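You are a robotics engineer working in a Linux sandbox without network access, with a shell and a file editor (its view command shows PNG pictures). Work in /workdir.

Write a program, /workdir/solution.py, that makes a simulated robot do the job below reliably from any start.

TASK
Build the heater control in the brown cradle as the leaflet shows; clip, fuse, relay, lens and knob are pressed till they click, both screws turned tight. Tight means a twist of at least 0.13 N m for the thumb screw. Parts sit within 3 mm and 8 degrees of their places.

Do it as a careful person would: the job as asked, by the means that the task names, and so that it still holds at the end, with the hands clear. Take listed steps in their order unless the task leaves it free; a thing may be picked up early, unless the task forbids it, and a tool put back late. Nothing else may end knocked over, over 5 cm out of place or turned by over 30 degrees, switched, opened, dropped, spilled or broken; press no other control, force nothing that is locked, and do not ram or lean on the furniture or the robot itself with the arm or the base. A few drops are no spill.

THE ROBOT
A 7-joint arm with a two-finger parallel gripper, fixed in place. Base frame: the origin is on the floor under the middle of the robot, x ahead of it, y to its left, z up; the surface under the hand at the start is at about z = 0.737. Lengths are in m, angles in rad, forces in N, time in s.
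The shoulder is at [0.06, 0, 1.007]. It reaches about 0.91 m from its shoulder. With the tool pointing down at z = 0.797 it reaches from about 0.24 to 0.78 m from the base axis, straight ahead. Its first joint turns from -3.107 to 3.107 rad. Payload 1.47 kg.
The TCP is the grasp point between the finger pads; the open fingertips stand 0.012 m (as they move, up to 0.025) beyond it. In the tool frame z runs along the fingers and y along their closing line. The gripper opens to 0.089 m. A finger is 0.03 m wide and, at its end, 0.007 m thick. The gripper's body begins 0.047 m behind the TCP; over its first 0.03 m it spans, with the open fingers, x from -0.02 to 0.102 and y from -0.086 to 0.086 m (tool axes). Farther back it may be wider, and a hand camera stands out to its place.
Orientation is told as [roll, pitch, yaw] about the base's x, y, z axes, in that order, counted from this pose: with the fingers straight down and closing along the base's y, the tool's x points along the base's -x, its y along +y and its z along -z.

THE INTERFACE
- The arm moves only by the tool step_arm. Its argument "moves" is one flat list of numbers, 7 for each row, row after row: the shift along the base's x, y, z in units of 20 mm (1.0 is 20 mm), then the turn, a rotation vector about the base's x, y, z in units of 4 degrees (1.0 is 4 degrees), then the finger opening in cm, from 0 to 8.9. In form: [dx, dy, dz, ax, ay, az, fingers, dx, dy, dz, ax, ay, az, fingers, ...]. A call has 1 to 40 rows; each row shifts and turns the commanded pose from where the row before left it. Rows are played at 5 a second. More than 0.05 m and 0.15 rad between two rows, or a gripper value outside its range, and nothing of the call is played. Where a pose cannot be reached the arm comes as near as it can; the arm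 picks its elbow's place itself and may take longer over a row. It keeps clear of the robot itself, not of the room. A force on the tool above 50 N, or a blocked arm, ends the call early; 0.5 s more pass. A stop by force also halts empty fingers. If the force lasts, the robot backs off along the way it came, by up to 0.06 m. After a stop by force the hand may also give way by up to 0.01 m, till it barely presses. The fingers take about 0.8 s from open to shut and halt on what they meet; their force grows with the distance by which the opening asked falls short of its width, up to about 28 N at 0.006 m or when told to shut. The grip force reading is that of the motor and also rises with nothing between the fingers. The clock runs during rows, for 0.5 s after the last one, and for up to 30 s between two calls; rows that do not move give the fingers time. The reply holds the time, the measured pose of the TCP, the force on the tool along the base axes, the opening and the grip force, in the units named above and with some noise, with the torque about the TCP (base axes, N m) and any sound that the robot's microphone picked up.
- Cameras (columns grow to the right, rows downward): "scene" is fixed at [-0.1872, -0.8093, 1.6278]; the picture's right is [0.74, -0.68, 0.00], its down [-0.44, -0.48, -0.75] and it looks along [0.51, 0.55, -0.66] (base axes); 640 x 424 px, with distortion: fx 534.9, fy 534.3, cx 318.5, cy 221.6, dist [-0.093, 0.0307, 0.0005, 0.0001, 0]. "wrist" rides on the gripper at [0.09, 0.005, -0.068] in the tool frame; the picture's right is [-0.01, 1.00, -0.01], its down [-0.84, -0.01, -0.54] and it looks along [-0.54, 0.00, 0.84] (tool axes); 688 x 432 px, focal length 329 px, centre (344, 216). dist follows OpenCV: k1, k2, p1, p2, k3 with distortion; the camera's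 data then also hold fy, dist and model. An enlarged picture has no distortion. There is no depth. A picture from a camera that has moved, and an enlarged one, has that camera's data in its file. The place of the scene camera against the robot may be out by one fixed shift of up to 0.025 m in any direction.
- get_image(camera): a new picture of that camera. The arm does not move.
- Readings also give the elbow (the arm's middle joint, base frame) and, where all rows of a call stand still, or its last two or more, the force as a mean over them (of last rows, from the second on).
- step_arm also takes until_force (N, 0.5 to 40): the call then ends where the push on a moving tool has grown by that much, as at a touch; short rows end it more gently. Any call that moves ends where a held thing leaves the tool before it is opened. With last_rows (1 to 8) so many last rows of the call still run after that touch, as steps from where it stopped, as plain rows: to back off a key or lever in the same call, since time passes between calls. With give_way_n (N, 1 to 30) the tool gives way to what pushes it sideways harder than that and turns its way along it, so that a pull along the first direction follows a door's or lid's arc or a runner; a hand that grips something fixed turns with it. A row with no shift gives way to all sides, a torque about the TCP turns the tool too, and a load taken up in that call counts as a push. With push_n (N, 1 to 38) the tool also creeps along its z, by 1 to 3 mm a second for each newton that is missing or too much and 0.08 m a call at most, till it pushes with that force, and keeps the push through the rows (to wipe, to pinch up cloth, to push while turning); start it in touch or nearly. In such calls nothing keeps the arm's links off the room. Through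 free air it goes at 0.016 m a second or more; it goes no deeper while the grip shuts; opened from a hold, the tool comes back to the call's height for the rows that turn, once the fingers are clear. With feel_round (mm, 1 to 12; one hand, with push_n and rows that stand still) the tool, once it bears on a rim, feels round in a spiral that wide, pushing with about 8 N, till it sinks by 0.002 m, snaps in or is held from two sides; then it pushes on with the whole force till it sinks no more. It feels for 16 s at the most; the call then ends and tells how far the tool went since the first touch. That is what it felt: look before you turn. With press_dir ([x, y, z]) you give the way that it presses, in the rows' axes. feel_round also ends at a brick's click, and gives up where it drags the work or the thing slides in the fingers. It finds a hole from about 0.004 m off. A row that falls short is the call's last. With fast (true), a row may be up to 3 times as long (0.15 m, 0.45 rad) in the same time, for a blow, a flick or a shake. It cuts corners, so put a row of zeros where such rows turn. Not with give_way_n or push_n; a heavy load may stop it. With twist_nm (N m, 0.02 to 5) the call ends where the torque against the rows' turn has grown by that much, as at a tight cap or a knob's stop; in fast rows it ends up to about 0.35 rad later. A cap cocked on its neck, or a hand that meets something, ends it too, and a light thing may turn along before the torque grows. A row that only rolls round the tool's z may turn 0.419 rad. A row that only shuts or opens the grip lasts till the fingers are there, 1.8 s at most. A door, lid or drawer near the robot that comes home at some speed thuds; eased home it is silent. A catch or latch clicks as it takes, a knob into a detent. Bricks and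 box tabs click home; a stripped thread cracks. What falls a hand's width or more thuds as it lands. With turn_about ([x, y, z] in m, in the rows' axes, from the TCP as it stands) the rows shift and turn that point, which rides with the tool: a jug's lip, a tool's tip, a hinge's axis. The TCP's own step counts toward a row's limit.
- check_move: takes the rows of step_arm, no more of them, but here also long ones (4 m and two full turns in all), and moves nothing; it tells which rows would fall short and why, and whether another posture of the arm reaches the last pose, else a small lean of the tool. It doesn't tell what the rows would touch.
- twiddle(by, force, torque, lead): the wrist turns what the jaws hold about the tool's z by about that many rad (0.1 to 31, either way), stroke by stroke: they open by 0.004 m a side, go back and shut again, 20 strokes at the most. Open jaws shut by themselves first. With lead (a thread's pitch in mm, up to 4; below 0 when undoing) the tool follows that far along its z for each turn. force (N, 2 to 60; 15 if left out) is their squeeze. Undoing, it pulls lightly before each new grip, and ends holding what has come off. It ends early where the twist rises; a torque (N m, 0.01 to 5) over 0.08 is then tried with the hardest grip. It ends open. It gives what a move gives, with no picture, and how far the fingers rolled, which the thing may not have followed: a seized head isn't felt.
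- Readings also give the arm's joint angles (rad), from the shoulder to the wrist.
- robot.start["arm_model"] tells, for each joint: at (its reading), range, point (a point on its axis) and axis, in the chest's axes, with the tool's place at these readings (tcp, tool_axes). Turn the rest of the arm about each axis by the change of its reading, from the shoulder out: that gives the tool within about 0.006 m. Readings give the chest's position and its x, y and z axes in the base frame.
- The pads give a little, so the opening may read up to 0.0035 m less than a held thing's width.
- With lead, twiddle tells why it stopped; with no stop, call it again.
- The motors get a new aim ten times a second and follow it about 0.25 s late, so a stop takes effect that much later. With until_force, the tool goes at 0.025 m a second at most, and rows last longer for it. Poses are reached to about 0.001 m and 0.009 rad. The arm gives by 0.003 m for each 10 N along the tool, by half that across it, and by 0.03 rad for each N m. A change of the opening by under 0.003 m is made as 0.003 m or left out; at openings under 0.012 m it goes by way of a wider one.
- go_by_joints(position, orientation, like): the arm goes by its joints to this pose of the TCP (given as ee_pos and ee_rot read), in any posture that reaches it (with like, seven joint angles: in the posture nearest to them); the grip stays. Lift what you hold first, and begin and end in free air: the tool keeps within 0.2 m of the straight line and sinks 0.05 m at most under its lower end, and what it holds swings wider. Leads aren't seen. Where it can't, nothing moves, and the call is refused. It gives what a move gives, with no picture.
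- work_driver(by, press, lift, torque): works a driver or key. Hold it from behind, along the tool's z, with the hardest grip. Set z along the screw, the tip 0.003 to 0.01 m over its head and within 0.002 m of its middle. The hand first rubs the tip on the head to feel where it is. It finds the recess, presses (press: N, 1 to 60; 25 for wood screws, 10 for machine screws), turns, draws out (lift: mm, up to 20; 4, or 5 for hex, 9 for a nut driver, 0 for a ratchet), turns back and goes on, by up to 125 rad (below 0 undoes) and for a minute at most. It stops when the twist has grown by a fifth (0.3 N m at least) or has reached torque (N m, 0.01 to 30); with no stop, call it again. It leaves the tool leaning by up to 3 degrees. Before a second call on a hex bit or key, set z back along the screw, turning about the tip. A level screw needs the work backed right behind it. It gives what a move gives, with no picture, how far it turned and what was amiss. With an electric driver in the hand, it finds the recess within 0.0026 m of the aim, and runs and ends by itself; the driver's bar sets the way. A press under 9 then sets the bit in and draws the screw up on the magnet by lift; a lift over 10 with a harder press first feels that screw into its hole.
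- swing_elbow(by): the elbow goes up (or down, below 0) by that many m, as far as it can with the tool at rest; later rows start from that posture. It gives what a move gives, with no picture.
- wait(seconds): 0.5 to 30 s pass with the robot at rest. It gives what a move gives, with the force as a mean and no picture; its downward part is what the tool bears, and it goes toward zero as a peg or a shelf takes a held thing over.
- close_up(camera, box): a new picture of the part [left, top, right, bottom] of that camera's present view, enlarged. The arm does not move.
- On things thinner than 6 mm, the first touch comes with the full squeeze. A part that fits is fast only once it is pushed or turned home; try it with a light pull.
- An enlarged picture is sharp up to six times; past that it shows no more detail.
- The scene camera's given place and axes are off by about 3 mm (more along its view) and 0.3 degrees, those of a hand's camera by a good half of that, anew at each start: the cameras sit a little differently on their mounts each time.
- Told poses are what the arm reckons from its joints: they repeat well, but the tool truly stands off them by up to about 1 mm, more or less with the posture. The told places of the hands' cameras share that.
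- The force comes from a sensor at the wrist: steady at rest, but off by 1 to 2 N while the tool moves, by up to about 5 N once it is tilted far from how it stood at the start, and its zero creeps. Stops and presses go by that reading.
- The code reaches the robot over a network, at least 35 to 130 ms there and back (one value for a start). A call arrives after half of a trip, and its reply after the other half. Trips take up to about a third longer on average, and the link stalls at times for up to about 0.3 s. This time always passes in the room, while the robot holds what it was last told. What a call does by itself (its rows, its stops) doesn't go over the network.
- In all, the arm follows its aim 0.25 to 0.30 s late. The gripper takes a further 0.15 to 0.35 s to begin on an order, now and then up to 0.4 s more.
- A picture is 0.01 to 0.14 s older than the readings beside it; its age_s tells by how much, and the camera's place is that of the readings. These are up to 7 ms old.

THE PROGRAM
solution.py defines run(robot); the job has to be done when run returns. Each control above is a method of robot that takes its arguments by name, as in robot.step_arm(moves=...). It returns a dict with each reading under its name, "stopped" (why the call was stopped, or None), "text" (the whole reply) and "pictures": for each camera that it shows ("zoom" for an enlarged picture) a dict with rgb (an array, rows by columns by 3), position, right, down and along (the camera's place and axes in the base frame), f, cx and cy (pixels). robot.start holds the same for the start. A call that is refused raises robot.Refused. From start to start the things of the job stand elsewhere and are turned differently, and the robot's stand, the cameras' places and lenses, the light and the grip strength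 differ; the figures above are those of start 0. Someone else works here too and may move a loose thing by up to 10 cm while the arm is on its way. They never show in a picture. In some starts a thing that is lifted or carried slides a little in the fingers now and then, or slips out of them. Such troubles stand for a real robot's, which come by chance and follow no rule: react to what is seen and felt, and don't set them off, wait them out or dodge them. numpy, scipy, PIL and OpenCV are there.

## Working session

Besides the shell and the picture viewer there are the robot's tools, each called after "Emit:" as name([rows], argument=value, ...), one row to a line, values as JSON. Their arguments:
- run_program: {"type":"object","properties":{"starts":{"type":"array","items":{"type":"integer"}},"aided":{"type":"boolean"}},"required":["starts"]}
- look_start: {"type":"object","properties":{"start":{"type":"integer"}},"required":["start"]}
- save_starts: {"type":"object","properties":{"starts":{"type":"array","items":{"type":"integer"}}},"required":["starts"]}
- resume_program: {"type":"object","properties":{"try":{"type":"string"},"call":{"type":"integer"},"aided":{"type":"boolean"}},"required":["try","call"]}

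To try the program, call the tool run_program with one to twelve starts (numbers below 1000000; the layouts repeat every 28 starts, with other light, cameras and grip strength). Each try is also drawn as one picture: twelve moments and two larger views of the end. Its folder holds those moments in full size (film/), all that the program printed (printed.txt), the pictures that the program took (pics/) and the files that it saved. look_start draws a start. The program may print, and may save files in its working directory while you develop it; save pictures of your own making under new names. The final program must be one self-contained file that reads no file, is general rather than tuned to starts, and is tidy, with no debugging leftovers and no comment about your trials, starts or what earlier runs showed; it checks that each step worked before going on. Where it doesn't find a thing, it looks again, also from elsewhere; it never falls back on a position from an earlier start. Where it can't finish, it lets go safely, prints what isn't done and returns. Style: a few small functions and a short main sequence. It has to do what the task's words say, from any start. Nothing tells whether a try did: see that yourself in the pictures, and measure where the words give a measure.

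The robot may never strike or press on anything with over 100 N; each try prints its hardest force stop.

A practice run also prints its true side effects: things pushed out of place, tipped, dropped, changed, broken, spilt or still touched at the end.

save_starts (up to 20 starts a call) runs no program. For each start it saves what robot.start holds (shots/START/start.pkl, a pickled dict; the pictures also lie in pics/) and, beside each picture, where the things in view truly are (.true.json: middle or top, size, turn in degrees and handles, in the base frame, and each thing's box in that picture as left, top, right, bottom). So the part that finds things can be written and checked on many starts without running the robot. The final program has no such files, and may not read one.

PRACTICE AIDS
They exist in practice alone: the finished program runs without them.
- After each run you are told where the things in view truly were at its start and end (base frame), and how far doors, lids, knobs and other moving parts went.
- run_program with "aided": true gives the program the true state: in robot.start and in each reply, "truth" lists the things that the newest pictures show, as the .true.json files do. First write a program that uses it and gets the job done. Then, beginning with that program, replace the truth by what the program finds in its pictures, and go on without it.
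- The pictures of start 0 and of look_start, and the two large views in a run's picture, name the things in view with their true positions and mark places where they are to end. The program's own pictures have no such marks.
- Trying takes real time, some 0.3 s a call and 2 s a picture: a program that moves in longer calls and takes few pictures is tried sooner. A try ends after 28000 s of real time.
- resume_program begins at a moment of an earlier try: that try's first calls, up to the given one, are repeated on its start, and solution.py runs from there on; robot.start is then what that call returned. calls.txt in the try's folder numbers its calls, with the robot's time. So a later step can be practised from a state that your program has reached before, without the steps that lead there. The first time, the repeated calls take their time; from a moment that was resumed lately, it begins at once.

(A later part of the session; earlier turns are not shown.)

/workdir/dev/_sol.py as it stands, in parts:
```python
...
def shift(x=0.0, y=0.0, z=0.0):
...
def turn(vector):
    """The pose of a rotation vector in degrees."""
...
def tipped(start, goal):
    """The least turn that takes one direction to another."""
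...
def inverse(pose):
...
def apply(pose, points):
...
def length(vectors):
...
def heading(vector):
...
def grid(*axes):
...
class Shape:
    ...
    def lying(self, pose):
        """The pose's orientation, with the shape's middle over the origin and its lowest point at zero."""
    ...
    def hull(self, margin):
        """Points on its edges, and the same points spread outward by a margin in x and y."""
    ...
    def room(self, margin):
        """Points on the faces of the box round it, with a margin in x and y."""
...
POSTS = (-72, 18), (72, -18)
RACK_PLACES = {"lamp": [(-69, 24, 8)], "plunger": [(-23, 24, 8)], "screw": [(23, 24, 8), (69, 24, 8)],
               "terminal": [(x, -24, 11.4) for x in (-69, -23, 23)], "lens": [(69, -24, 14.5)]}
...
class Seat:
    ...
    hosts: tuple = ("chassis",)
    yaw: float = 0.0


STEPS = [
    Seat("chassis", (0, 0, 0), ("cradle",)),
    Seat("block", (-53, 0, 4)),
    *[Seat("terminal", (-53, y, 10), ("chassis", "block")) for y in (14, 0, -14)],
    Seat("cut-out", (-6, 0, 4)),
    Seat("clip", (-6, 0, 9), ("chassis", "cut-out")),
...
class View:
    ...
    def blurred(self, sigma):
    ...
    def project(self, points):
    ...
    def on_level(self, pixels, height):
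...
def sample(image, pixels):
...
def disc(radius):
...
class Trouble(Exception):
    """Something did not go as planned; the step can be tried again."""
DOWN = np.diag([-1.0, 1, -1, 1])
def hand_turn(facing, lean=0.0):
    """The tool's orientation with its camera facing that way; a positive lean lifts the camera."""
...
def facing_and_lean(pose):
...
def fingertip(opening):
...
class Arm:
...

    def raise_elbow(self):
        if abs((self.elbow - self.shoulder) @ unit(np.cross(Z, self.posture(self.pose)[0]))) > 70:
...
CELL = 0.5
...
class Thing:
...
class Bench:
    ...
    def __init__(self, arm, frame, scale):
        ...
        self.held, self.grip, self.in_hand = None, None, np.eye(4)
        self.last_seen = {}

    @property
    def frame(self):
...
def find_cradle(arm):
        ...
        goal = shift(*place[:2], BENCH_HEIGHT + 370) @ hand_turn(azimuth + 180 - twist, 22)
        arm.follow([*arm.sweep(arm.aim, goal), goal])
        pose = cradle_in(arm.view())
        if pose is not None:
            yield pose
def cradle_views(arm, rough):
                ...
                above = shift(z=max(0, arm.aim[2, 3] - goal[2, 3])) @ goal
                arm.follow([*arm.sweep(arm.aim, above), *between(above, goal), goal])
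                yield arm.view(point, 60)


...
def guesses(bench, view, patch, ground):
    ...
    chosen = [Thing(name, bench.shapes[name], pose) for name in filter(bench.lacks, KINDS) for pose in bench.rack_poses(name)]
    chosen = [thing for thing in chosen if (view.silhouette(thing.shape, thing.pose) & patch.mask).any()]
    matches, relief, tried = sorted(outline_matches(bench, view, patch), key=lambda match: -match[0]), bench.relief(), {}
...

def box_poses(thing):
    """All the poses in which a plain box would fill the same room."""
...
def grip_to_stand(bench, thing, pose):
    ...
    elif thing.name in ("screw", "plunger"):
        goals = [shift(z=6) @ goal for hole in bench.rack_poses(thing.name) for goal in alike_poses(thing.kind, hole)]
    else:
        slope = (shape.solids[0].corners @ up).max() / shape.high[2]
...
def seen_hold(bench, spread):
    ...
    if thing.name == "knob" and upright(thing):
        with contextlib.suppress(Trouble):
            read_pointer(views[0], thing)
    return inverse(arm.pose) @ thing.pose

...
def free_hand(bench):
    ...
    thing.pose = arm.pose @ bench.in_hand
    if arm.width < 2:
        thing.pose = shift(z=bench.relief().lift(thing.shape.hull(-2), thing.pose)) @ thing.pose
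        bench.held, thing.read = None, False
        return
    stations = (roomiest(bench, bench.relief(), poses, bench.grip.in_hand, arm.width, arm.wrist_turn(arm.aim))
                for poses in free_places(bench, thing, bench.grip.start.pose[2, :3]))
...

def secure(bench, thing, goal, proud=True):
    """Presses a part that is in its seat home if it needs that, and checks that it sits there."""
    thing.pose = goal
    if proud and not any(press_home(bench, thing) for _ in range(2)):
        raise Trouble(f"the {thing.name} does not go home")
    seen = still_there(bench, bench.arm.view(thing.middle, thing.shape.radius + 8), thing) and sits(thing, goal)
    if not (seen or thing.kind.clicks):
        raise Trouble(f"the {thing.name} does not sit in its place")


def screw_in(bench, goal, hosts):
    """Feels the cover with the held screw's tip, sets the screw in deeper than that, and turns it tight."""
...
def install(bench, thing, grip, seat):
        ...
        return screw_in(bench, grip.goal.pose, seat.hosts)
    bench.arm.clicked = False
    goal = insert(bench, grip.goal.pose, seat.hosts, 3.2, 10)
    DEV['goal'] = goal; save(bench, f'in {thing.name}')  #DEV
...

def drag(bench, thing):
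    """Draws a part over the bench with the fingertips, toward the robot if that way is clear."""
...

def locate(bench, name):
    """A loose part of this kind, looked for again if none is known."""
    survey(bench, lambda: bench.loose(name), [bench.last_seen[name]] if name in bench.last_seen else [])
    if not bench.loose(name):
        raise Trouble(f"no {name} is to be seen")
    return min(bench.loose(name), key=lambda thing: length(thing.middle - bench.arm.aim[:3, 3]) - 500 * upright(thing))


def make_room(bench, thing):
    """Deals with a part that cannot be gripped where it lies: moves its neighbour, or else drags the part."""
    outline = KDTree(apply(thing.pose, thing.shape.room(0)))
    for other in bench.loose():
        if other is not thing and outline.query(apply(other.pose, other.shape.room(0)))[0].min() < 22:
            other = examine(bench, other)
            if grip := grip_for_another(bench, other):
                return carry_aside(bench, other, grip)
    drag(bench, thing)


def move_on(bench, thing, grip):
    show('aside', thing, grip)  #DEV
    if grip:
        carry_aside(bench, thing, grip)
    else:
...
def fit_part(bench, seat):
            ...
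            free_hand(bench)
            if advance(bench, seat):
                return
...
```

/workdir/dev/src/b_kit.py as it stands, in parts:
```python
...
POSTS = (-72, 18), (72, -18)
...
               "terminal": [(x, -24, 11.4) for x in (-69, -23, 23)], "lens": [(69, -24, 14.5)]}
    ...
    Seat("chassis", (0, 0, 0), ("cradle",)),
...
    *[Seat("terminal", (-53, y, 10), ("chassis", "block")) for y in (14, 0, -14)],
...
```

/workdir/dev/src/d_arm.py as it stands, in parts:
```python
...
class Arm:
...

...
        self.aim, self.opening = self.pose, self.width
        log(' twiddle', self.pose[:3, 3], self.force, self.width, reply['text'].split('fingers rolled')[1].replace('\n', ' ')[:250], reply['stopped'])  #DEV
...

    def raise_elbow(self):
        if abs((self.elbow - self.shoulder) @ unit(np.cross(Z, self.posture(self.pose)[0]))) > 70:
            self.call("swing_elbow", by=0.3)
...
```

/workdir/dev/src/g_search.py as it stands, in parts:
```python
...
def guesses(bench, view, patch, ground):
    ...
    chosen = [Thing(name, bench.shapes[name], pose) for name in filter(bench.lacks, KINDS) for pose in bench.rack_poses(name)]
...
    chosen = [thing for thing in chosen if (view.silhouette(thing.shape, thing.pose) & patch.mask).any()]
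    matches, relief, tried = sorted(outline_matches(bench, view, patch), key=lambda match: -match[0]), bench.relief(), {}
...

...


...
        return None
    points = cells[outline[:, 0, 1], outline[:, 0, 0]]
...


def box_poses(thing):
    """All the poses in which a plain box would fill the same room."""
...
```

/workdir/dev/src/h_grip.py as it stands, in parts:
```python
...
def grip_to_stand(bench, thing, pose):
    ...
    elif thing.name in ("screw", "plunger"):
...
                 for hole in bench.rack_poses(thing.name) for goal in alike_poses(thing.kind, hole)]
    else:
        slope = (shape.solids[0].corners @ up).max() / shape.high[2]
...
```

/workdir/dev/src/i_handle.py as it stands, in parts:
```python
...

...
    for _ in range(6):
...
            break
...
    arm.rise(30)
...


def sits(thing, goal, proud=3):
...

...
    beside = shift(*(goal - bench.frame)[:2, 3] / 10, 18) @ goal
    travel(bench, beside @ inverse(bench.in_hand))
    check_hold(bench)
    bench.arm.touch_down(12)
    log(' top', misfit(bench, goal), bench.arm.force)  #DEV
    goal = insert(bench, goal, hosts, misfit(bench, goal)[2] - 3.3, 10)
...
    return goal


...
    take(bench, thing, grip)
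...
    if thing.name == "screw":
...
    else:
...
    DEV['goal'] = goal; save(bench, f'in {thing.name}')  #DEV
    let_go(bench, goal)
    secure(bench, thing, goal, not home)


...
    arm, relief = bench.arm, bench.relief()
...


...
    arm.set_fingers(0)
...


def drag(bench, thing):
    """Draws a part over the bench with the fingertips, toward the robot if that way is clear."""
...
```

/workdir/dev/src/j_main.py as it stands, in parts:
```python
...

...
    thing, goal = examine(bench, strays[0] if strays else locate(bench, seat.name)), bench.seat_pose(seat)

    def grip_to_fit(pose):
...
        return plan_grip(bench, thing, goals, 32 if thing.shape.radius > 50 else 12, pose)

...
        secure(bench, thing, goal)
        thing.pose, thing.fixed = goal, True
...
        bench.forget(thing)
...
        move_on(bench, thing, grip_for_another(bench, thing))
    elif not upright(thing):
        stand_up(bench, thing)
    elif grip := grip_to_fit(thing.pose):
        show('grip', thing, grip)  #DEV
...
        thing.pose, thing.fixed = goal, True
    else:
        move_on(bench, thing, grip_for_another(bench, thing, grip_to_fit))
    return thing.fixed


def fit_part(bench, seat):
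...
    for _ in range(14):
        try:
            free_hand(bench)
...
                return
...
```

```bash
cd /workdir/dev && grep -c 'def fish_out' src/*.py | grep -v ':0'; cat > e1.py <<'E'
from ed import *
sub('b_kit','"screw": [(23, 24, 8), (69, 24, 8)]','"screw": [(23, 24, 6.9), (69, 24, 6.9)]',
'''    yaw: float = 0.0
''','''    yaw: float = 0.0
    drop: float = 0.0       # how far over it the hand may stop, for the sake of a deeper grip
''','Seat("block", (-53, 0, 4))','Seat("block", (-53, 0, 4), drop=2.4)')
sub('d_arm','''    def raise_elbow(self''','''    def twiddle(self, radians):
        """Turns a thumb screw in, to well over what counts as tight at most; returns why it stopped early."""
        reply = self.call("twiddle", by=radians, lead=0.7, torque=0.17, force=15)
        self.aim, self.opening = self.pose, self.width
        log(' twiddle', self.pose[:3, 3], self.force, self.width, reply['text'].split('fingers rolled')[1].replace('\\n', ' ')[:250], reply['stopped'])  #DEV
        return reply["text"].partition("stopped:")[2]

    def raise_elbow(self''')
sub('e_bench','''        self.last_seen = {}
''','''        self.last_seen = {}
        self.seat, self.work = STEPS[0], None       # the step in hand, and a picture of the work before it
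''')
sub('f_setup','''                arm.follow([*arm.sweep(arm.aim, above), *between(above, goal), goal])
''','''                arm.follow([*arm.sweep(arm.aim, above), *between(above, goal), goal])
                arm.raise_elbow()
''','''        arm.follow([*arm.sweep(arm.aim, goal), goal])
        pose = cradle_in''','''        arm.follow([*arm.sweep(arm.aim, goal), goal])
        arm.raise_elbow()
        pose = cradle_in''','''        arm.follow([*arm.sweep(arm.aim, goal), goal])
        leaflet =''','''        with contextlib.suppress(Trouble):
            travel(bench, goal)
        leaflet =''')
sub('g_search','''    chosen = [thing for thing in chosen if (view''','''    chosen += [Thing(name, bench.shapes[name], shift(z=proud) @ bench.seat_pose(bench.seat))
               for name in [bench.seat.name] for proud in (0, 3, 6) if bench.shapes[name].radius < 50]
    chosen = [thing for thing in chosen if (view''',
'''def box_poses(thing):''','''def picture_work(bench):
    """A picture of the cradle from over its middle, from the same pose each time."""
    middle, facings = apply(bench.frame, 20 * Z), heading(-bench.frame[:3, 1]) + np.array([0, -30, 30])
    bench.arm.opening = 89.0
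    poses = (vantage(bench, middle, distance, 0, facings) for distance in (260, 220, 180))
    travel(bench, bench.work.screens[0][1] if bench.work else next(pose for pose in poses if pose is not None))
    return bench.arm.view(middle, 100)


def fallen_on_work(bench):
    """Points on the outline of a small part that has come to lie in the cradle during this step, or None."""
    now, (x, y, _) = picture_work(bench), bench.things[0].shape.high
    cells = apply(bench.frame, grid(np.arange(-x, x, CELL), np.arange(-y, y, CELL), 20)[:, :, 0])
    change = np.subtract(*(sample(view.blurred(1.0), view.project(cells)) for view in (now, bench.work)))
    change = length(change - np.median(change, (0, 1)))
    mask = cv2.morphologyEx(np.uint8(change > 0.45), cv2.MORPH_OPEN, disc(2))
    outlines = cv2.findContours(cv2.morphologyEx(mask, cv2.MORPH_CLOSE, disc(5)), cv2.RETR_EXTERNAL, cv2.CHAIN_APPROX_NONE)[0]
    outline = max(outlines, key=cv2.contourArea, default=None)
    log('fallen', bench.work.number, now.number, *[cv2.contourArea(o) * CELL ** 2 for o in outlines]); DEV['change'] = change  #DEV
    if outline is None or not 50 < cv2.contourArea(outline) * CELL ** 2 < 1600:
        return None
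    points = cells[outline[:, 0, 1], outline[:, 0, 0]]
    return now.on_level(now.project(points), np.median(bench.relief().under(points)) + 8)


def box_poses(thing):''')
sub('h_grip','''        goals = [shift(z=6) @ goal for hole in bench.rack_poses(thing.name) for goal in alike_poses(thing.kind, hole)]
''','''        goals = [shift(z=bench.level + 14 * bench.scale - hole[2, 3]) @ goal
                 for hole in bench.rack_poses(thing.name) for goal in alike_poses(thing.kind, hole)]
''')
sub('i_handle','''    if arm.width < 2:
        thing.pose = shift(z=bench.relief().lift(thing.shape.hull(-2), thing.pose)) @ thing.pose
        bench.held, thing.read = None, False
        return
''','''    if arm.width < 2:
        bench.held = None
        return bench.forget(thing)
''','''def drag(bench, thing):''','''def pinches(bench, outline):
    """Cost, opening and pose of upright grips across an outline, each as deep down as there is room."""
    arm, relief = bench.arm, bench.relief()
    for facing, offset in itertools.product(range(0, 360, 10), range(-24, 25, 3)):
        axes = shift(*outline.mean(0)) @ turn(facing * Z) @ shift(offset)
        x, y, _ = apply(inverse(axes), outline).T
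        if np.mean(np.abs(x) < 15) > 0.45:
            low, high = y[np.abs(x) < 16].min(), y[np.abs(x) < 16].max()
            tool, opening = axes @ shift(y=(low + high) / 2) @ DOWN, round(high - low + 5)
            tool = shift(z=relief.lift(bench.hand(0, opening, 1), tool)) @ tool
            if arm.reaches(tool):
                yield tool[2, 3] + opening / 2 + abs(offset) / 6 + effort(arm, tool) / 40, opening, tool


def fish_out(bench, name, outline):
    """Pinches a part that lies anyhow on the work, and leaves it on the bench."""
    arm, thing = bench.arm, Thing(name, bench.shapes[name], shift(*outline.mean(0)))
    _, arm.opening, tool = min(pinches(bench, outline), key=lambda pinch: pinch[0])
    travel(bench, shift(z=50) @ tool)
    arm.move(tool, 4, until_force=4)
    log('fish', name, arm.opening, apply(inverse(bench.frame), tool[:3, 3]), (arm.pose - tool)[:3, 3])  #DEV
    arm.set_fingers(0)
    log(' pinched', arm.width, arm.force)  #DEV
    arm.rise(bench.level + 150 - arm.aim[2, 3], 8)
    if arm.width > 2:
        spot = bench.last_seen[name] = next(filter(None, free_places(bench, thing, Z)))[0][:3, 3]
        travel(bench, shift(*(spot + 150 * Z)) @ hand_turn(heading(arm.shoulder - spot)))
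        arm.rise(-124, 4, until_force=3)
        arm.set_fingers(arm.width + 25)
        arm.rise(70)


def drag(bench, thing):''')
redef('i_handle','tighten','''
def tighten(bench, screw):
    """Turns a screw that stands in its hole, by a grip that fits its head when it is down; tells if it is tight."""
    arm, (width, _, bottom, _) = bench.arm, bench.scale * np.array(screw.kind.hold)
    place, stopped = apply(screw.pose, (bottom + 2.8 + fingertip(width)) * Z), ""
    arm.opening = width + 8
    travel(bench, shift(*(place + 25 * Z)) @ hand_turn(heading(arm.shoulder - place)))
    for _ in range(6):
        settle(arm, shift(*place) @ hand_turn(facing_and_lean(arm.aim)[0]))
        if stopped := arm.twiddle(12):
            break
    arm.set_fingers(width + 8)
    arm.rise(30)
    return "rose to the torque" in stopped
''')
sub('i_handle','place, stopped = apply(screw.pose, (bottom + 2.8 + fingertip(width)) * Z), ""','place = apply(screw.pose, (bottom + 2.8 + fingertip(width)) * Z)')
redef('i_handle','secure','''
def secure(bench, thing, goal, proud=True):
    """Presses or screws a part that is in its seat home if it needs that, and checks that it sits there."""
    thing.pose, screw = goal, thing.name == "screw"
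    if proud and not any((tighten if screw else press_home)(bench, thing) for _ in range(2)):
        raise Trouble(f"the {thing.name} does not go home")
    seen = still_there(bench, bench.arm.view(thing.middle, thing.shape.radius + 8), thing) and sits(thing, goal)
    if not (seen or screw or thing.kind.clicks):
        raise Trouble(f"the {thing.name} does not sit in its place")
''')
redef('i_handle','screw_in','''
def start_screw(bench, goal, hosts):
    """Feels the cover with the held screw's tip, sets the screw in deeper than that and starts its thread."""
    beside = shift(*(goal - bench.frame)[:2, 3] / 10, 18) @ goal
    travel(bench, beside @ inverse(bench.in_hand))
    check_hold(bench)
    bench.arm.touch_down(12)
    log(' top', misfit(bench, goal), bench.arm.force)  #DEV
    goal = insert(bench, goal, hosts, misfit(bench, goal)[2] - 3.3, 10)
    bench.arm.twiddle(4)
    return goal
''')
redef('i_handle','install','''
def install(bench, thing, grip):
    arm, seat = bench.arm, bench.seat
    take(bench, thing, grip)
    arm.clicked, goal = False, shift(z=-seat.drop) @ grip.goal.pose
    if thing.name == "screw":
        goal, home = start_screw(bench, goal, seat.hosts), False
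    else:
        goal = insert(bench, goal, seat.hosts, 3.6, 10)
        home = arm.clicked if thing.kind.clicks else misfit(bench, goal)[2] < 1
    DEV['goal'] = goal; save(bench, f'in {thing.name}')  #DEV
    let_go(bench, goal)
    secure(bench, thing, goal, not home)
''')
redef('j_main','locate','''
def locate(bench, name):
    """A loose part of this kind; any that are missing are looked for again, on the work first."""
    def all_known():
        return len(bench.loose(name)) >= bench.lacks(name)

    if not all_known():
        for _ in range(5):
            outline = fallen_on_work(bench)
            if outline is None:
                break
            fish_out(bench, name, outline)
        survey(bench, all_known, [bench.last_seen[name]] if name in bench.last_seen else [])
    if not bench.loose(name):
        raise Trouble(f"no {name} is to be seen")
    return min(bench.loose(name), key=lambda thing: length(thing.middle - bench.arm.aim[:3, 3]) - 500 * upright(thing))


def in_cradle(bench, thing):
    """Whether a small part is over the cradle."""
    place = apply(inverse(bench.frame), thing.middle)
    return thing.shape.radius < 50 and np.all(np.abs(place[:2]) < bench.things[0].shape.high[:2])
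''')
redef('j_main','advance','''
def advance(bench):
    """Takes a part one move nearer to the seat that is next; tells whether it is there."""
    seat = bench.seat
    strays = [thing for thing in bench.loose() if thing.name != seat.name and in_cradle(bench, thing)]
    thing, goal = examine(bench, strays[0] if strays else locate(bench, seat.name)), bench.seat_pose(seat)

    def grip_to_fit(pose):
        goals = alike_poses(thing.kind, shift(z=seat.drop) @ goal)
        return plan_grip(bench, thing, goals, 32 if thing.shape.radius > 50 else 12, pose)

    if not strays and sits(thing, goal, 9 if thing.name == "screw" else 4):
        secure(bench, thing, goal)
        thing.pose, thing.fixed = goal, True
    elif in_cradle(bench, thing) and not bench.lacks("chassis"):
        bench.forget(thing)
        fish_out(bench, thing.name, apply(thing.pose, thing.shape.hull(1)))
    elif strays or thing.kind.marks and not thing.read and not read_marks(bench, thing):
        move_on(bench, thing, grip_for_another(bench, thing))
    elif not upright(thing):
        stand_up(bench, thing)
    elif grip := grip_to_fit(thing.pose):
        show('grip', thing, grip)  #DEV
        install(bench, thing, grip)
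        thing.pose, thing.fixed = goal, True
    else:
        move_on(bench, thing, grip_for_another(bench, thing, grip_to_fit))
    return thing.fixed
''')
sub('j_main','''    bench.arm.clicked = False
''','''    bench.seat, bench.work, bench.arm.clicked = seat, picture_work(bench), False
''','if advance(bench, seat):','if advance(bench):')
E
python3 e1.py && cat > x.py <<'E'
RESUME=('034_start9',CALL)
PATIENCE=8
def drop(bench,name,x,y,lean=0):
    arm=bench.arm
    thing=examine(bench,locate(bench,name))
    goals=[bench.frame@shift(x,y,70)@turn(a*Z)@thing.shape.lying(tipped(levelled(thing.kind,thing.pose)[2,:3],Z)) for a in range(20,380,90)]
    grip=plan_grip(bench,thing,goals); take(bench,thing,grip)
    h=bench.relief().lift(thing.shape.room(5),grip.goal.pose)+18
    travel(bench,shift(z=h)@grip.goal.pose@inverse(bench.in_hand)@turn(lean*Y)); arm.set_fingers(arm.width+30); arm.rise(50); arm.set_fingers(0); free_hand(bench)
    log('DROPPED',name)
    for _ in range(3):
        o=fallen_on_work(bench)
        if o is None: break
        fish_out(bench,name,o)
    p=vantage(bench,bench.last_seen[name],260,0); travel(bench,p); inspect(bench); log('BACK',len(bench.loose(name)),bench.lacks(name))
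    bench.work=picture_work(bench)
def run(robot):
    bench=begin(robot); bench.seat=STEPS[10]; bench.work=picture_work(bench)
    for a in [('grommet',52,10,20),('lamp',0,-5,25),('plunger',-35,5,20),('spindle',30,0,15),('grommet',-70,0,10),('lamp',60,-5,20),('plunger',40,-5,-15)]:
        try: drop(bench,*a)
        except Exception: log(traceback.format_exc()); free_hand(bench)
E
c=$(grep 'SAVE before grommet' ../runs/034_start9/log.txt | head -1 | sed -E 's/^\[([0-9]+).*/\1/'); echo $c; sed -i "s/CALL/$c/" x.py; ./build.sh dev/x.py; python3 names.py
```

```text
360
2142 solution.py
undefined set() unused {'run', 'sys', 'pose_key', 'os', '_', '__init__'}
```

```bash
cd /workdir/dev && cat x.py && wc -l src/*.py && cat hook.py && cat build.sh
```

```text
RESUME=('034_start9',360)
PATIENCE=8
def drop(bench,name,x,y,lean=0):
    arm=bench.arm
    thing=examine(bench,locate(bench,name))
    goals=[bench.frame@shift(x,y,70)@turn(a*Z)@thing.shape.lying(tipped(levelled(thing.kind,thing.pose)[2,:3],Z)) for a in range(20,380,90)]
    grip=plan_grip(bench,thing,goals); take(bench,thing,grip)
    h=bench.relief().lift(thing.shape.room(5),grip.goal.pose)+18
    travel(bench,shift(z=h)@grip.goal.pose@inverse(bench.in_hand)@turn(lean*Y)); arm.set_fingers(arm.width+30); arm.rise(50); arm.set_fingers(0); free_hand(bench)
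    log('DROPPED',name)
    for _ in range(3):
        o=fallen_on_work(bench)
        if o is None: break
        fish_out(bench,name,o)
    p=vantage(bench,bench.last_seen[name],260,0); travel(bench,p); inspect(bench); log('BACK',len(bench.loose(name)),bench.lacks(name))
    bench.work=picture_work(bench)
def run(robot):
    bench=begin(robot); bench.seat=STEPS[10]; bench.work=picture_work(bench)
    for a in [('grommet',52,10,20),('lamp',0,-5,25),('plunger',-35,5,20),('spindle',30,0,15),('grommet',-70,0,10),('lamp',60,-5,20),('plunger',40,-5,-15)]:
        try: drop(bench,*a)
        except Exception: log(traceback.format_exc()); free_hand(bench)
  226 src/a_geometry.py
  120 src/b_kit.py
  160 src/c_vision.py
  188 src/d_arm.py
  200 src/e_bench.py
  148 src/f_setup.py
  384 src/g_search.py
  174 src/h_grip.py
  315 src/i_handle.py
  123 src/j_main.py
 2038 total


# ---- development hook
import pickle, time, os, sys, traceback
np.set_printoptions(precision=2, suppress=True, linewidth=220)
DEV = dict(calls=0, t=0.0, views={}, cpu=time.process_time(), real=time.time())
def log(*a):
    with open('log.txt', 'a') as f:
        print(f"[{DEV['calls']} t{DEV['t']:.0f} c{time.process_time()-DEV['cpu']:.0f} r{time.time()-DEV['real']:.0f}]",
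              *[round(float(x), 2) if isinstance(x, (float, np.floating)) else x for x in a], file=f)
_call = Arm.call
def _devcall(self, name, **k):
    r = _call(self, name, **k)
    DEV['calls'] += 1; DEV['t'] = r.get('time', DEV['t'])
    if 'heard' in r['text']: log('   HEARD', r['text'].split('heard')[1].split('\n')[0])
    if 'truth' in r: DEV['truth'] = r['truth']
    with open('text.txt', 'a') as f:
        print(f"=== {DEV['calls']} {name}", {a: b for a, b in k.items() if a != 'moves'}, len(k.get('moves', ())) // 7, '\n', r['text'], file=f)
    return r
Arm.call = _devcall
_view = Arm.view
def _devview(self, *a, **k):
    v = _view(self, *a, **k); v.number = DEV['calls']
    with open('views.pkl', 'ab') as f: pickle.dump((DEV['calls'], v.focal, v.centre, v.pose, self.pose, self.width), f)
    return v
Arm.view = _devview
def save(bench, tag=''):
    a = bench.arm
    st = dict(call=DEV['calls'], tag=tag, frame=bench.frame, scale=bench.scale, aim=a.aim, opening=a.opening, correction=a.correction,
              shoulder=a.shoulder, lens=(a.lens.focal, a.lens.centre, a.lens.size, a.lens.pose), width=a.width, pose=a.pose, joints=a.joints,
              things=[dict({k: v for k, v in t.__dict__.items() if k != 'shape'}, size=t.shape.high[0], held=t is bench.held) for t in bench.things], in_hand=bench.in_hand, goal=DEV.get('goal'), last_seen=bench.last_seen,
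              grip=bench.grip and dict(bench.grip.__dict__, start=bench.grip.start.__dict__, goal=bench.grip.goal.__dict__))
    with open('states.pkl', 'ab') as f: pickle.dump(st, f)
    log('SAVE', tag)
def load_all(path):
    out = []
    with open(path, 'rb') as f:
        while f.peek(1): out.append(pickle.load(f))
    return out
def restore(st, robot=None):
    a = Arm.__new__(Arm); a.robot, a.clicked = robot, False
    a.aim, a.opening, a.correction, a.shoulder, a.width, a.pose, a.joints = (st[k] for k in ('aim', 'opening', 'correction', 'shoulder', 'width', 'pose', 'joints'))
    f, c, size, p = st['lens']
    a.lens = View(dict(rgb=np.zeros((size[1], size[0], 3), np.uint8), f=f, cx=c[0] + .5, cy=c[1] + .5), p)
    if robot: a.note(robot.start)
    b = Bench(a, st['frame'], st['scale']); b.in_hand = st['in_hand']
    DEV['goal'] = st.get('goal'); b.last_seen = st.get('last_seen', {})
    if st.get('grip'): g = st['grip']; b.grip = Grip(**dict(g, start=Station(**g['start']), goal=Station(**g['goal'])))
    for d in st['things'][1:]:
        d = dict(d); size, held = d.pop('size'), d.pop('held')
        t = Thing(shape=Shape(LEAFLET, size / 200) if d['name'] == 'leaflet' else b.shapes[d['name']], **{k: v for k, v in d.items() if k in Thing.__dataclass_fields__})
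        b.things.append(t)
        if held: b.held = t
    return b
def show(tag, thing, g):
    if g is None: return log(tag, thing.name, 'NONE')
    d = lambda s: f"f/l {np.array(facing_and_lean(s.pose @ inverse(g.in_hand))).round()} lift {s.lift:.1f} gap {s.opening - g.width:.0f} tw {s.twist:.0f}"
    log(tag, thing.name, f'merit {g.merit:.2f} w {g.width:.1f} mid', apply(g.in_hand, thing.shape.middle).round(1), '|', d(g.start), '|', d(g.goal))
RESUME = None
def begin(robot):
    if robot.start['time'] > 1:
        run_dir, call = RESUME
        bench = restore([s for s in load_all(f'/workdir/runs/{run_dir}/states.pkl') if s['call'] == call][-1], robot)
        DEV['calls'] = call; save(bench, 'resumed')
        return bench
    bench = meet_bench(Arm(robot)); save(bench, 'met')
    survey(bench, lambda: len(bench.things) == len(STEPS) + 3)
    feel_level(bench)
    log('FOUND', len(bench.things) - 3, 'of', len(STEPS), [t.name for t in bench.loose() if not upright(t)])
    return bench
LAST = 99; PATIENCE = 1
def patience(trouble):
    log('TROUBLE', trouble); DEV['troubles'] = DEV.get('troubles', 0) + 1
    if DEV['troubles'] >= PATIENCE or 'to be seen' in str(trouble): raise trouble
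def run(robot):
    try:
        bench = begin(robot)
        for seat in STEPS[sum(t.fixed for t in bench.things) - 3:LAST]:
            save(bench, f'before {seat.name}')
            fit_part(bench, seat)
        save(bench, 'end'); print('ALL DONE'); withdraw(bench.arm, bench)
    except Exception:
        log(traceback.format_exc()); print(traceback.format_exc().splitlines()[-1])
#!/bin/bash
# build.sh [extra files...] : development build;  build.sh final : the finished program
cd /workdir
if [ "$1" = final ]; then cat dev/src/*.py | grep -v '#DEV' > solution.py; else cat dev/src/*.py dev/hook.py "$@" > solution.py; fi
python3 -c "import ast;ast.parse(open('solution.py').read())" && wc -l solution.py
```

```bash
cd /workdir/dev && cat src/a_geometry.py src/b_kit.py
```

```text
"""Builds the heater control in its cradle, step by step as the leaflet shows.

Lengths are in mm and angles in degrees; a pose is a 4 x 4 matrix. Every thing is located by
fitting the edges of its model to pictures from the wrist camera.
"""
import contextlib
import copy
import functools
import itertools
from dataclasses import dataclass

import cv2
import numpy as np
from scipy.spatial import KDTree
from scipy.spatial.transform import Rotation

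X, Y, Z = np.eye(3)


# ---------------------------------------------------------------- geometry

def shift(x=0.0, y=0.0, z=0.0):
    pose = np.eye(4)
    pose[:3, 3] = x, y, z
    return pose


def turn(vector):
    """The pose of a rotation vector in degrees."""
    pose = np.eye(4)
    pose[:3, :3] = cv2.Rodrigues(np.radians(np.asarray(vector, float)))[0]
    return pose


def scaled(factor):
    return np.diag([factor, factor, factor, 1.0])


def tipped(start, goal):
    """The least turn that takes one direction to another."""
    axis = np.cross(start, goal)
    return turn(np.degrees(np.arctan2(length(axis), start @ goal)) * (unit(axis) if length(axis) > 1e-9 else X))


def rotation_vector(pose):
    return Rotation.from_matrix(pose[:3, :3]).as_rotvec(degrees=True)


def inverse(pose):
    return np.linalg.inv(pose)


def angle(a, b):
    """How far two poses are turned against each other."""
    return np.degrees(np.arccos(np.clip((np.sum(a[:3, :3] * b[:3, :3]) - 1) / 2, -1, 1)))


def apply(pose, points):
    return np.asarray(points) @ pose[:3, :3].T + pose[:3, 3]


def unit(vectors):
    return vectors / (np.linalg.norm(vectors, axis=-1, keepdims=True) + 1e-12)


def length(vectors):
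    return np.linalg.norm(vectors, axis=-1)


def dot(a, b):
    return (a * b).sum(-1)


def heading(vector):
    return np.degrees(np.arctan2(vector[1], vector[0]))


def wrap(degrees):
    return (degrees + 180) % 360 - 180


def nudged(pose, step, pivot):
    """The pose shifted by step[:3] and turned by step[3:6], both in the frame `pivot`."""
    return pivot @ shift(*step[:3]) @ turn(step[3:6]) @ inverse(pivot) @ pose


def spaced(low, high, pitch):
    count = max(1, int((high - low) / pitch + 0.51))
    return low + (np.arange(count) + 0.5) * (high - low) / count


def grid(*axes):
    return np.stack(np.meshgrid(*axes, indexing="ij"), -1)


# ---------------------------------------------------------------- shapes

@dataclass
class Solid:
    """A convex body less its holes. A row of `edges` holds a point, the tangent, the normals
    of the two faces that meet there, and the radius by which the edge is rounded."""
    planes: np.ndarray
    corners: np.ndarray
    edges: np.ndarray
    colour: str = None
    holes: tuple = ()

    def moved(self, pose):
        planes = self.planes @ inverse(pose)
        turned = [self.edges[:, i:i + 3] @ pose[:3, :3].T for i in (3, 6, 9)]
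        edges = np.column_stack([apply(pose, self.edges[:, :3]), *map(unit, turned),
                                 self.edges[:, 12] * length(pose[:3, 0])])
        return Solid(planes / length(planes[:, :3])[:, None], apply(pose, self.corners), edges,
                     self.colour, tuple(hole.moved(pose) for hole in self.holes))

    def contains(self, points):
        inside = (points @ self.planes[:, :3].T + self.planes[:, 3]).max(1) < 0
        for hole in self.holes:
            inside &= ~hole.contains(points)
        return inside

    def span(self, eye, rays):
        """Where the rays from `eye` enter and leave the body, in lengths of each ray."""
        slope = self.planes[:, :3] @ rays.T + 1e-12
        cut = -(self.planes[:, :3] @ eye + self.planes[:, 3])[:, None] / slope
        enter = np.where(slope < 0, cut, 0).max(0)
        leave = np.where(slope > 0, cut, np.inf).min(0)
        for hole in self.holes:
            start, end = hole.span(eye, rays)
            enter = np.where((start <= enter) & (enter < end), end, enter)
        return enter, leave


def box(width, depth, z, colour=None, at=(0, 0), rounding=0.0, holes=()):
    middle = np.array([*at, (z[0] + z[1]) / 2])
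    half = np.array([width, depth, z[1] - z[0]]) / 2
    normals = np.vstack([np.eye(3), -np.eye(3)])
    edges = []
    for along, a, b in ((X, Y, Z), (Y, Z, X), (Z, X, Y)):
        reach = half @ along - rounding
        for u, v in itertools.product((a, -a), (b, -b)):
            edges += [[*(middle + (u + v) * (half - rounding) + t * along), *along, *u, *v, rounding]
                      for t in spaced(-reach, reach, 0.8 + reach / 50)]
    corners = middle + half * np.array(list(itertools.product((-1, 1), repeat=3)))
    planes = np.column_stack([normals, -normals @ middle - np.tile(half, 2)])
    return Solid(planes, corners, np.array(edges), colour, tuple(holes))


def rod(diameter, z, colour=None, at=(0, 0), tip=None, holes=()):
    """An upright cylinder, or a cone whose upper end has the diameter `tip`."""
    radii = diameter / 2, (tip or diameter) / 2
    angles = spaced(0, 2 * np.pi, np.pi / (8 if diameter < 10 else 16))
    out = np.column_stack([np.cos(angles), np.sin(angles), 0 * angles])
    normals = unit(out * (z[1] - z[0]) + Z * (radii[0] - radii[1]))
    rims = [[*at, height] + radius * out for height, radius in zip(z, radii)]
    edges = [[*point, *np.cross(Z, outward), *normal, *cap, 0]
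             for rim, cap in zip(rims, (-Z, Z)) for point, outward, normal in zip(rim, out, normals)]
    if tip is None and colour:
        edges += [[*at, height, *way, *np.zeros(6), radii[0]]
                  for height in spaced(*z, 1.0) for way in (Z, -Z)]
    sides = np.column_stack([normals, -dot(normals, rims[0])])
    planes = np.vstack([sides, [*-Z, z[0]], [*Z, -z[1]]])
    return Solid(planes, np.vstack(rims), np.array(edges), colour, tuple(holes))


class Shape:
    """A union of solids."""

    def __init__(self, solids, scale=1.0):
        self.solids = [solid.moved(scaled(scale)) for solid in solids]
        self.corners = np.vstack([solid.corners for solid in self.solids])
        self.low, self.high = self.corners.min(0), self.corners.max(0)
        self.middle = (self.low + self.high) / 2
        self.radius = length(self.corners - self.middle).max()
        edges = np.vstack([body.edges for solid in self.solids for body in (solid, *solid.holes)])
        self.edges = edges[self.creased(edges)]

    def contains(self, points):
        return np.any([solid.contains(points) for solid in self.solids], axis=0)

    def lying(self, pose):
        """The pose's orientation, with the shape's middle over the origin and its lowest point at zero."""
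        return shift(*-apply(pose, self.middle)[:2], -apply(pose, self.corners)[:, 2].min()) @ pose

    def hull(self, margin):
        """Points on its edges, and the same points spread outward by a margin in x and y."""
        points = self.edges[:, :3] + (self.edges[:, 6:9] + self.edges[:, 9:12]) * self.edges[:, 12:]
        growth = 2 * margin / (self.high - self.low) * (1, 1, 0)
        return np.vstack([points + share * growth * (points - self.middle) for share in (0.3, 1)])

    def room(self, margin):
        """Points on the faces of the box round it, with a margin in x and y."""
        low, high = self.low - margin * (X + Y), self.high + margin * (X + Y)
        points = grid(*(np.linspace(a, b, int((b - a) / 2) + 2) for a, b in zip(low, high)))
        return points[((points == low) | (points == high)).any(-1)]

    def creased(self, edges):
        """Which edges of the single solids are edges of the union too."""
        a, b = edges[:, 6:9], edges[:, 9:12]
        corner = edges[:, :3] + (a + b) * edges[:, 12:]
        quadrants = sum(self.contains(corner + 0.1 * (i * a + j * b))
                        for i, j in itertools.product((-1, 1), repeat=2))
        return (quadrants % 2 == 1) | (length(a) == 0) | (np.abs(dot(a, b)) > 0.01)

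    def depths(self, eye, rays):
        """For each solid and ray, how many ray lengths from `eye` they meet."""
        spans = [solid.span(eye, rays) for solid in self.solids]
        return np.array([np.where(enter < leave, enter, np.inf) for enter, leave in spans])

    def hides(self, eye, points, slack=0.5):
        rays = points - eye
        return (1 - self.depths(eye, rays).min(0)) * length(rays) > slack

    def contour(self, eye):
        """Points, tangents and weights of the edges that show from `eye`."""
        point, tangent, a, b = (self.edges[:, i:i + 3] for i in (0, 3, 6, 9))
        radius, sight = self.edges[:, 12:], unit(eye - point)
        flank = length(a) == 0
        outline = flank | ((dot(a, sight) > 0) != (dot(b, sight) > 0))
        aside = unit(np.cross(tangent, sight))
        aside *= np.where(dot(aside, a + b) < 0, -1, 1)[:, None]
        point = point + radius * np.where(outline[:, None], aside, unit(a + b))
        shown = ~self.hides(eye, point + aside * radius * np.where(flank, 0.03, 0.45 * outline)[:, None],
                            0.5 + radius[:, 0] * ~outline)
        weight = np.where(outline | (radius[:, 0] == 0), 1.0, 0.3)
        return point[shown], tangent[shown], weight[shown]


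# ---------------------------------------------------------------- the kit, at its nominal size

def pocket(width, depth, top, at):
    return box(width + 4, depth + 4, (4, top), "grey", at, holes=[box(width, depth, (4, top + 0.01), at=at)])


def socket(outer, inner, top, at):
    return rod(outer, (4, top), "grey", at, holes=[rod(inner, (4, top + 0.01), at=at)])


def capped(diameter, z, colour, tip, at=(0, 0)):
    """A cylinder from z[0] to z[1] that tapers from there to z[2]."""
    return [rod(diameter, z[:2], colour, at), rod(diameter, z[1:], colour, at, tip)]


POSTS = (-72, 18), (72, -18)
RACK_PLACES = {"lamp": [(-69, 24, 8)], "plunger": [(-23, 24, 8)], "screw": [(23, 24, 6.9), (69, 24, 6.9)],
               "terminal": [(x, -24, 11.4) for x in (-69, -23, 23)], "lens": [(69, -24, 14.5)]}

CRADLE = [box(231.7, 84, (0, 12), "brown", holes=[box(191, 59.1, (6, 12.01))]),
          rod(14, (12, 12.12), "white", (-106.8, -9)),
          *[rod(7, (12, 13), "steel", (x, y), 4) for x in (-107, 107) for y in (-32, 32)]]
RACK = [box(184, 88, (0, 17), "slate",
            holes=[*[rod(d, (8, 17.01), at=(x, y)) for d, x, y in
                     ((9, -69, 24), (9.7, -23, 24), (5, 23, 24), (5, 69, 24), (9.8, 69, -24))],
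                   *[box(9.2, 9.2, (11.4, 17.01), at=(x, -24)) for x in (-69, -23, 23)]]),
        *[rod(7, (17, 18), "steel", (x, 0), 4) for x in (-84, 84)]]
LEAFLET = [box(400, 1, (0, 280)).moved(turn(-28 * X)), box(400, 170, (0, 2), at=(0, 85))]
CHASSIS = [box(190, 58, (0, 13), "grey", holes=[box(190.02, 11.2, (8, 13.01)), box(184, 52, (4, 13.01))]),
           pocket(19, 43, 9, (-53, 0)), pocket(11, 33, 9, (-28, 0)), pocket(10, 31, 9, (-6, 0)),
           pocket(19, 25, 9, (17, -9)), pocket(19, 9, 9, (17, 16)),
           pocket(11, 17, 8, (-86, 0)), pocket(11, 17, 8, (86, 0)),
           socket(13.2, 8.8, 16, (-72, -16)), socket(13.2, 8.8, 10, (71, 15)),
           *[socket(9.2, 4.3, 36.6, at) for at in POSTS], *capped(4.9, (4, 9, 10), "grey", 3, (46, 0)),
           *[box(5, 5, (4, 19), "grey", (x, y), 0.8) for x in (-89.45, 89.45) for y in (-23.45, 23.45)]]
COVER = [box(190, 58, (0, 27), "cream",
             holes=[*[rod(d, (23.99, 27.01), at=at) for d, at in
                      ((5.5, POSTS[0]), (5.5, POSTS[1]), (10.4, (-72, -16)), (8, (46, 0)), (8.9, (71, 15)))],
                    box(190.02, 11, (-0.01, 5.6)), box(184, 52, (-0.01, 24))])]


@dataclass
class Kind:
    solids: list
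    hold: tuple             # width, depth, bottom and top of the piece that the jaws take
    jaws: tuple             # the axes along which the jaws may close to fit it; none if it is round
    ups: tuple              # which of its directions can point up when it lies loose
    alike: int = 1          # how many turns about its z count as the same
    marks: tuple = ()       # faces of a plain box that show print or works
    clicks: bool = False


KINDS = {
    "rack": Kind(RACK, (), (), (Z,)),
    "chassis": Kind(CHASSIS, (110, 58, 0, 13), (Y,), (Z,)),
    "block": Kind([box(18, 42, (0, 13), "ivory", rounding=0.3,
                       holes=[box(9, 9, (6, 13.01), at=(0, y)) for y in (-14, 0, 14)])],
                  (18, 42, 0, 13), (X, Y), (Z, X, Y, -Z), 2),
    "terminal": Kind([box(8, 8, (0, 17), "brass", rounding=0.3), *capped(7.2, (17, 20, 21), "steel", 5.9)],
                     (8, 8, 0, 17), (X, Y), (Z, X, -Z), 4),
    "cut-out": Kind([box(8.9, 30, (0, 18), "iron")], (9, 30, 0, 18), (X, Y), (Z, X, Y), marks=(-X, -Y)),
    "clip": Kind([box(13.3, 11.8, (0, 14.7), "copper", holes=[box(9.9, 11.82, (-0.01, 13))])],
                 (13.3, 11.8, 0, 14.7), (X,), (Y, Z, X, -Z), 2, clicks=True),
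    "capacitor": Kind([box(18, 8, (0, 19), "yellow", rounding=1)], (18, 8, 0, 19), (X, Y), (Z, Y, X), 2),
    "relay": Kind([box(18, 24, (0, 24), "blue", rounding=1)], (18, 24, 0, 24), (X, Y), (X, Z), 2, (Z,), True),
    "fuse": Kind([box(10, 32, (0, 21), "red", rounding=1)], (10, 32, 0, 21), (X, Y), (X, Z, Y), 2, (Z,), True),
    "grommet": Kind([box(10, 16, (0, 18), "black", rounding=1.2),
                     rod(9, (5, 16), "black").moved(shift(z=9) @ turn(90 * Y))],
                    (10, 16, 0, 18), (Y,), (Z, Y, X)),
    "plunger": Kind(capped(8.3, (0, 38.7, 42), "green", 5.2), (8.3, 8.3, 16, 38.5), (), (Z, X), 18),
    "spindle": Kind([rod(26, (0, 7.5), "white"), rod(18, (7.5, 10), "white"),
                     *capped(6, (10, 50.8, 52.4), "white", 4)], (6, 6, 18, 50), (), (Z, unit(X - 0.23 * Z)), 18),
    "lamp": Kind([rod(8, (0, 9.7), "black"), *capped(7.3, (9.7, 20.6, 23.9), "amber", 5)],
                 (7.3, 7.3, 10, 21), (), (Z, X), 18),
    "cover": Kind(COVER, (130, 58, 0, 27), (Y,), (Z,)),
    "screw": Kind([rod(3.8, (0, 10.3), "steel"), rod(10, (10.3, 15.3), "steel"), rod(17.9, (15.3, 25.4), "steel")],
                  (18, 18, 15.5, 25.4), (), (X, -Z), 18),
    "knob": Kind([rod(27.9, (0, 13.2), "black"), *capped(26.4, (13.2, 16.4, 18), "black", 23),
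                  box(1.6, 9.4, (18, 18.12), "white", (0, 6.4))], (27.6, 27.6, 0, 16), (), (Z, X, -Z), clicks=True),
    "lens": Kind([rod(8, (0, 2.5), "orange"), *capped(13, (2.5, 10.6, 13.2), "orange", 10)],
                 (13, 13, 2.6, 10.6), (), (Z, X, -Z), 18, clicks=True),
}

# The least and the most of red over green, green over blue, and lightness over the ground's, as logarithms.
COLOURS = {
    "black": ((-0.3, -0.2, -3), (0.2, 0.3, -0.05)), "slate": ((-0.2, -0.25, -0.9), (0.12, 0.12, 0.2)),
    "iron": ((-0.3, -0.2, -0.8), (0.2, 0.3, 0.6)), "grey": ((-0.2, -0.22, -0.6), (0.14, 0.14, 0.9)),
    "cream": ((-0.12, -0.02, -0.1), (0.18, 0.4, 3)), "blue": ((-1.2, -1.2, -3), (0.02, -0.13, 3)),
    "red": ((0.45, -0.3, -3), (2, 0.35, 3)), "orange": ((0.2, 0.35, -0.7), (1, 2, 3)),
    "amber": ((0.08, 0.2, -0.7), (0.7, 1.1, 3)), "copper": ((-0.15, 0.1, -3), (0.8, 0.8, 0.8)),
    "brass": ((-0.35, 0.18, -3), (0.65, 1, 0.9)), "yellow": ((-0.14, 0.35, -0.4), (0.35, 2, 3)),
    "green": ((-2, 0, -3), (-0.25, 1, 3)),
    **dict.fromkeys(("steel", "white", "ivory"), ((-0.16, -0.2, -0.2), (0.18, 0.28, 3))),
}


@dataclass
class Seat:
    name: str
    place: tuple            # in the chassis's frame
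    hosts: tuple = ("chassis",)
    yaw: float = 0.0
    drop: float = 0.0       # how far over it the hand may stop, for the sake of a deeper grip


STEPS = [
    Seat("chassis", (0, 0, 0), ("cradle",)),
    Seat("block", (-53, 0, 4), drop=2.4),
    *[Seat("terminal", (-53, y, 10), ("chassis", "block")) for y in (14, 0, -14)],
    Seat("cut-out", (-6, 0, 4)),
    Seat("clip", (-6, 0, 9), ("chassis", "cut-out")),
    Seat("capacitor", (17, 16, 4)), Seat("relay", (17, -9, 4)), Seat("fuse", (-28, 0, 4)),
    Seat("grommet", (-86, 0, 4), yaw=180), Seat("grommet", (86, 0, 4)),
    Seat("plunger", (-72, -16, 4)), Seat("spindle", (46, 0, 4)), Seat("lamp", (71, 15, 4)),
    Seat("cover", (0, 0, 13)),
    *[Seat("screw", (*post, 29.2), ("cover",)) for post in POSTS],
    Seat("lens", (71, 15, 37.5), ("cover",)), Seat("knob", (46, 0, 43.2), ("cover", "spindle")),
]
```

Emit:
resume_program(try="034_start9", call=360)

```text
start 9: the program ran to its end; ended at 1275 s after 307 calls; force stops 0; side effects: none; picture: runs/035_start9/film.png
truly, at the start (base frame, m): grey chassis middle [0.493, 0.333, 0.768], turned -21.0 degrees; ceramic terminal block middle [0.321, 0.273, 0.755], turned -69.0 degrees; brass terminal middle [0.27, -0.002, 0.76], turned 5.0 degrees; brass terminal middle [0.511, -0.168, 0.76], turned 65.0 degrees; brass terminal middle [0.314, -0.01, 0.76], turned -91.0 degrees; bimetal cut-out middle [0.694, 0.292, 0.758], turned 126.0 degrees; yellow capacitor middle [0.384, 0.102, 0.758], turned 119.0 degrees; cord grommet middle [0.408, 0.209, 0.758], turned 122.0 degrees; cord grommet middle [0.553, -0.051, 0.758], turned -130.0 degrees; neon lamp middle [0.568, -0.286, 0.762], turned 45.0 degrees; white cam spindle middle [0.478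, 0.434, 0.776], turned -28.0 degrees; green reset plunger middle [0.407, -0.271, 0.779], turned -91.0 degrees; cream cover middle [0.291, -0.332, 0.763], turned 83.0 degrees; copper saddle clip middle [0.621, 0.096, 0.755], turned -64.0 degrees; red fuse carrier middle [0.546, 0.199, 0.754], turned 150.0 degrees; blue relay middle [0.563, 0.086, 0.758], turned 96.0 degrees
truly, at the end (base frame, m): grey chassis middle [0.466, -0.026, 0.774], turned -91.0 degrees; ceramic terminal block middle [0.467, 0.031, 0.766], turned -91.0 degrees; brass terminal middle [0.452, 0.031, 0.777], turned -91.0 degrees; brass terminal middle [0.467, 0.031, 0.777], turned -1.0 degrees; brass terminal middle [0.482, 0.031, 0.777], turned -91.0 degrees; bimetal cut-out middle [0.466, -0.019, 0.769], turned -92.0 degrees; yellow capacitor middle [0.483, -0.044, 0.769], turned 89.0 degrees; cord grommet middle [0.551, 0.03, 0.757], turned 122.0 degrees; cord grommet middle [0.592, -0.072, 0.757], turned -8.0 degrees; neon lamp middle [0.443, -0.015, 0.763], turned 1.0 degrees; white cam spindle middle [0.596, -0.172, 0.757], turned -102.0 degrees; green reset plunger middle [0.461, -0.062, 0.764], turned 85.0 degrees; cream cover middle [0.291, -0.332, 0.763], turned 83.0 degrees; copper saddle clip middle [0.466, -0.019, 0.772], turned 89.0 degrees; red fuse carrier middle [0.466, 0.004, 0.77], turned 89.0 degrees; blue relay middle [0.456, -0.044, 0.772], turned 88.0 degrees
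```

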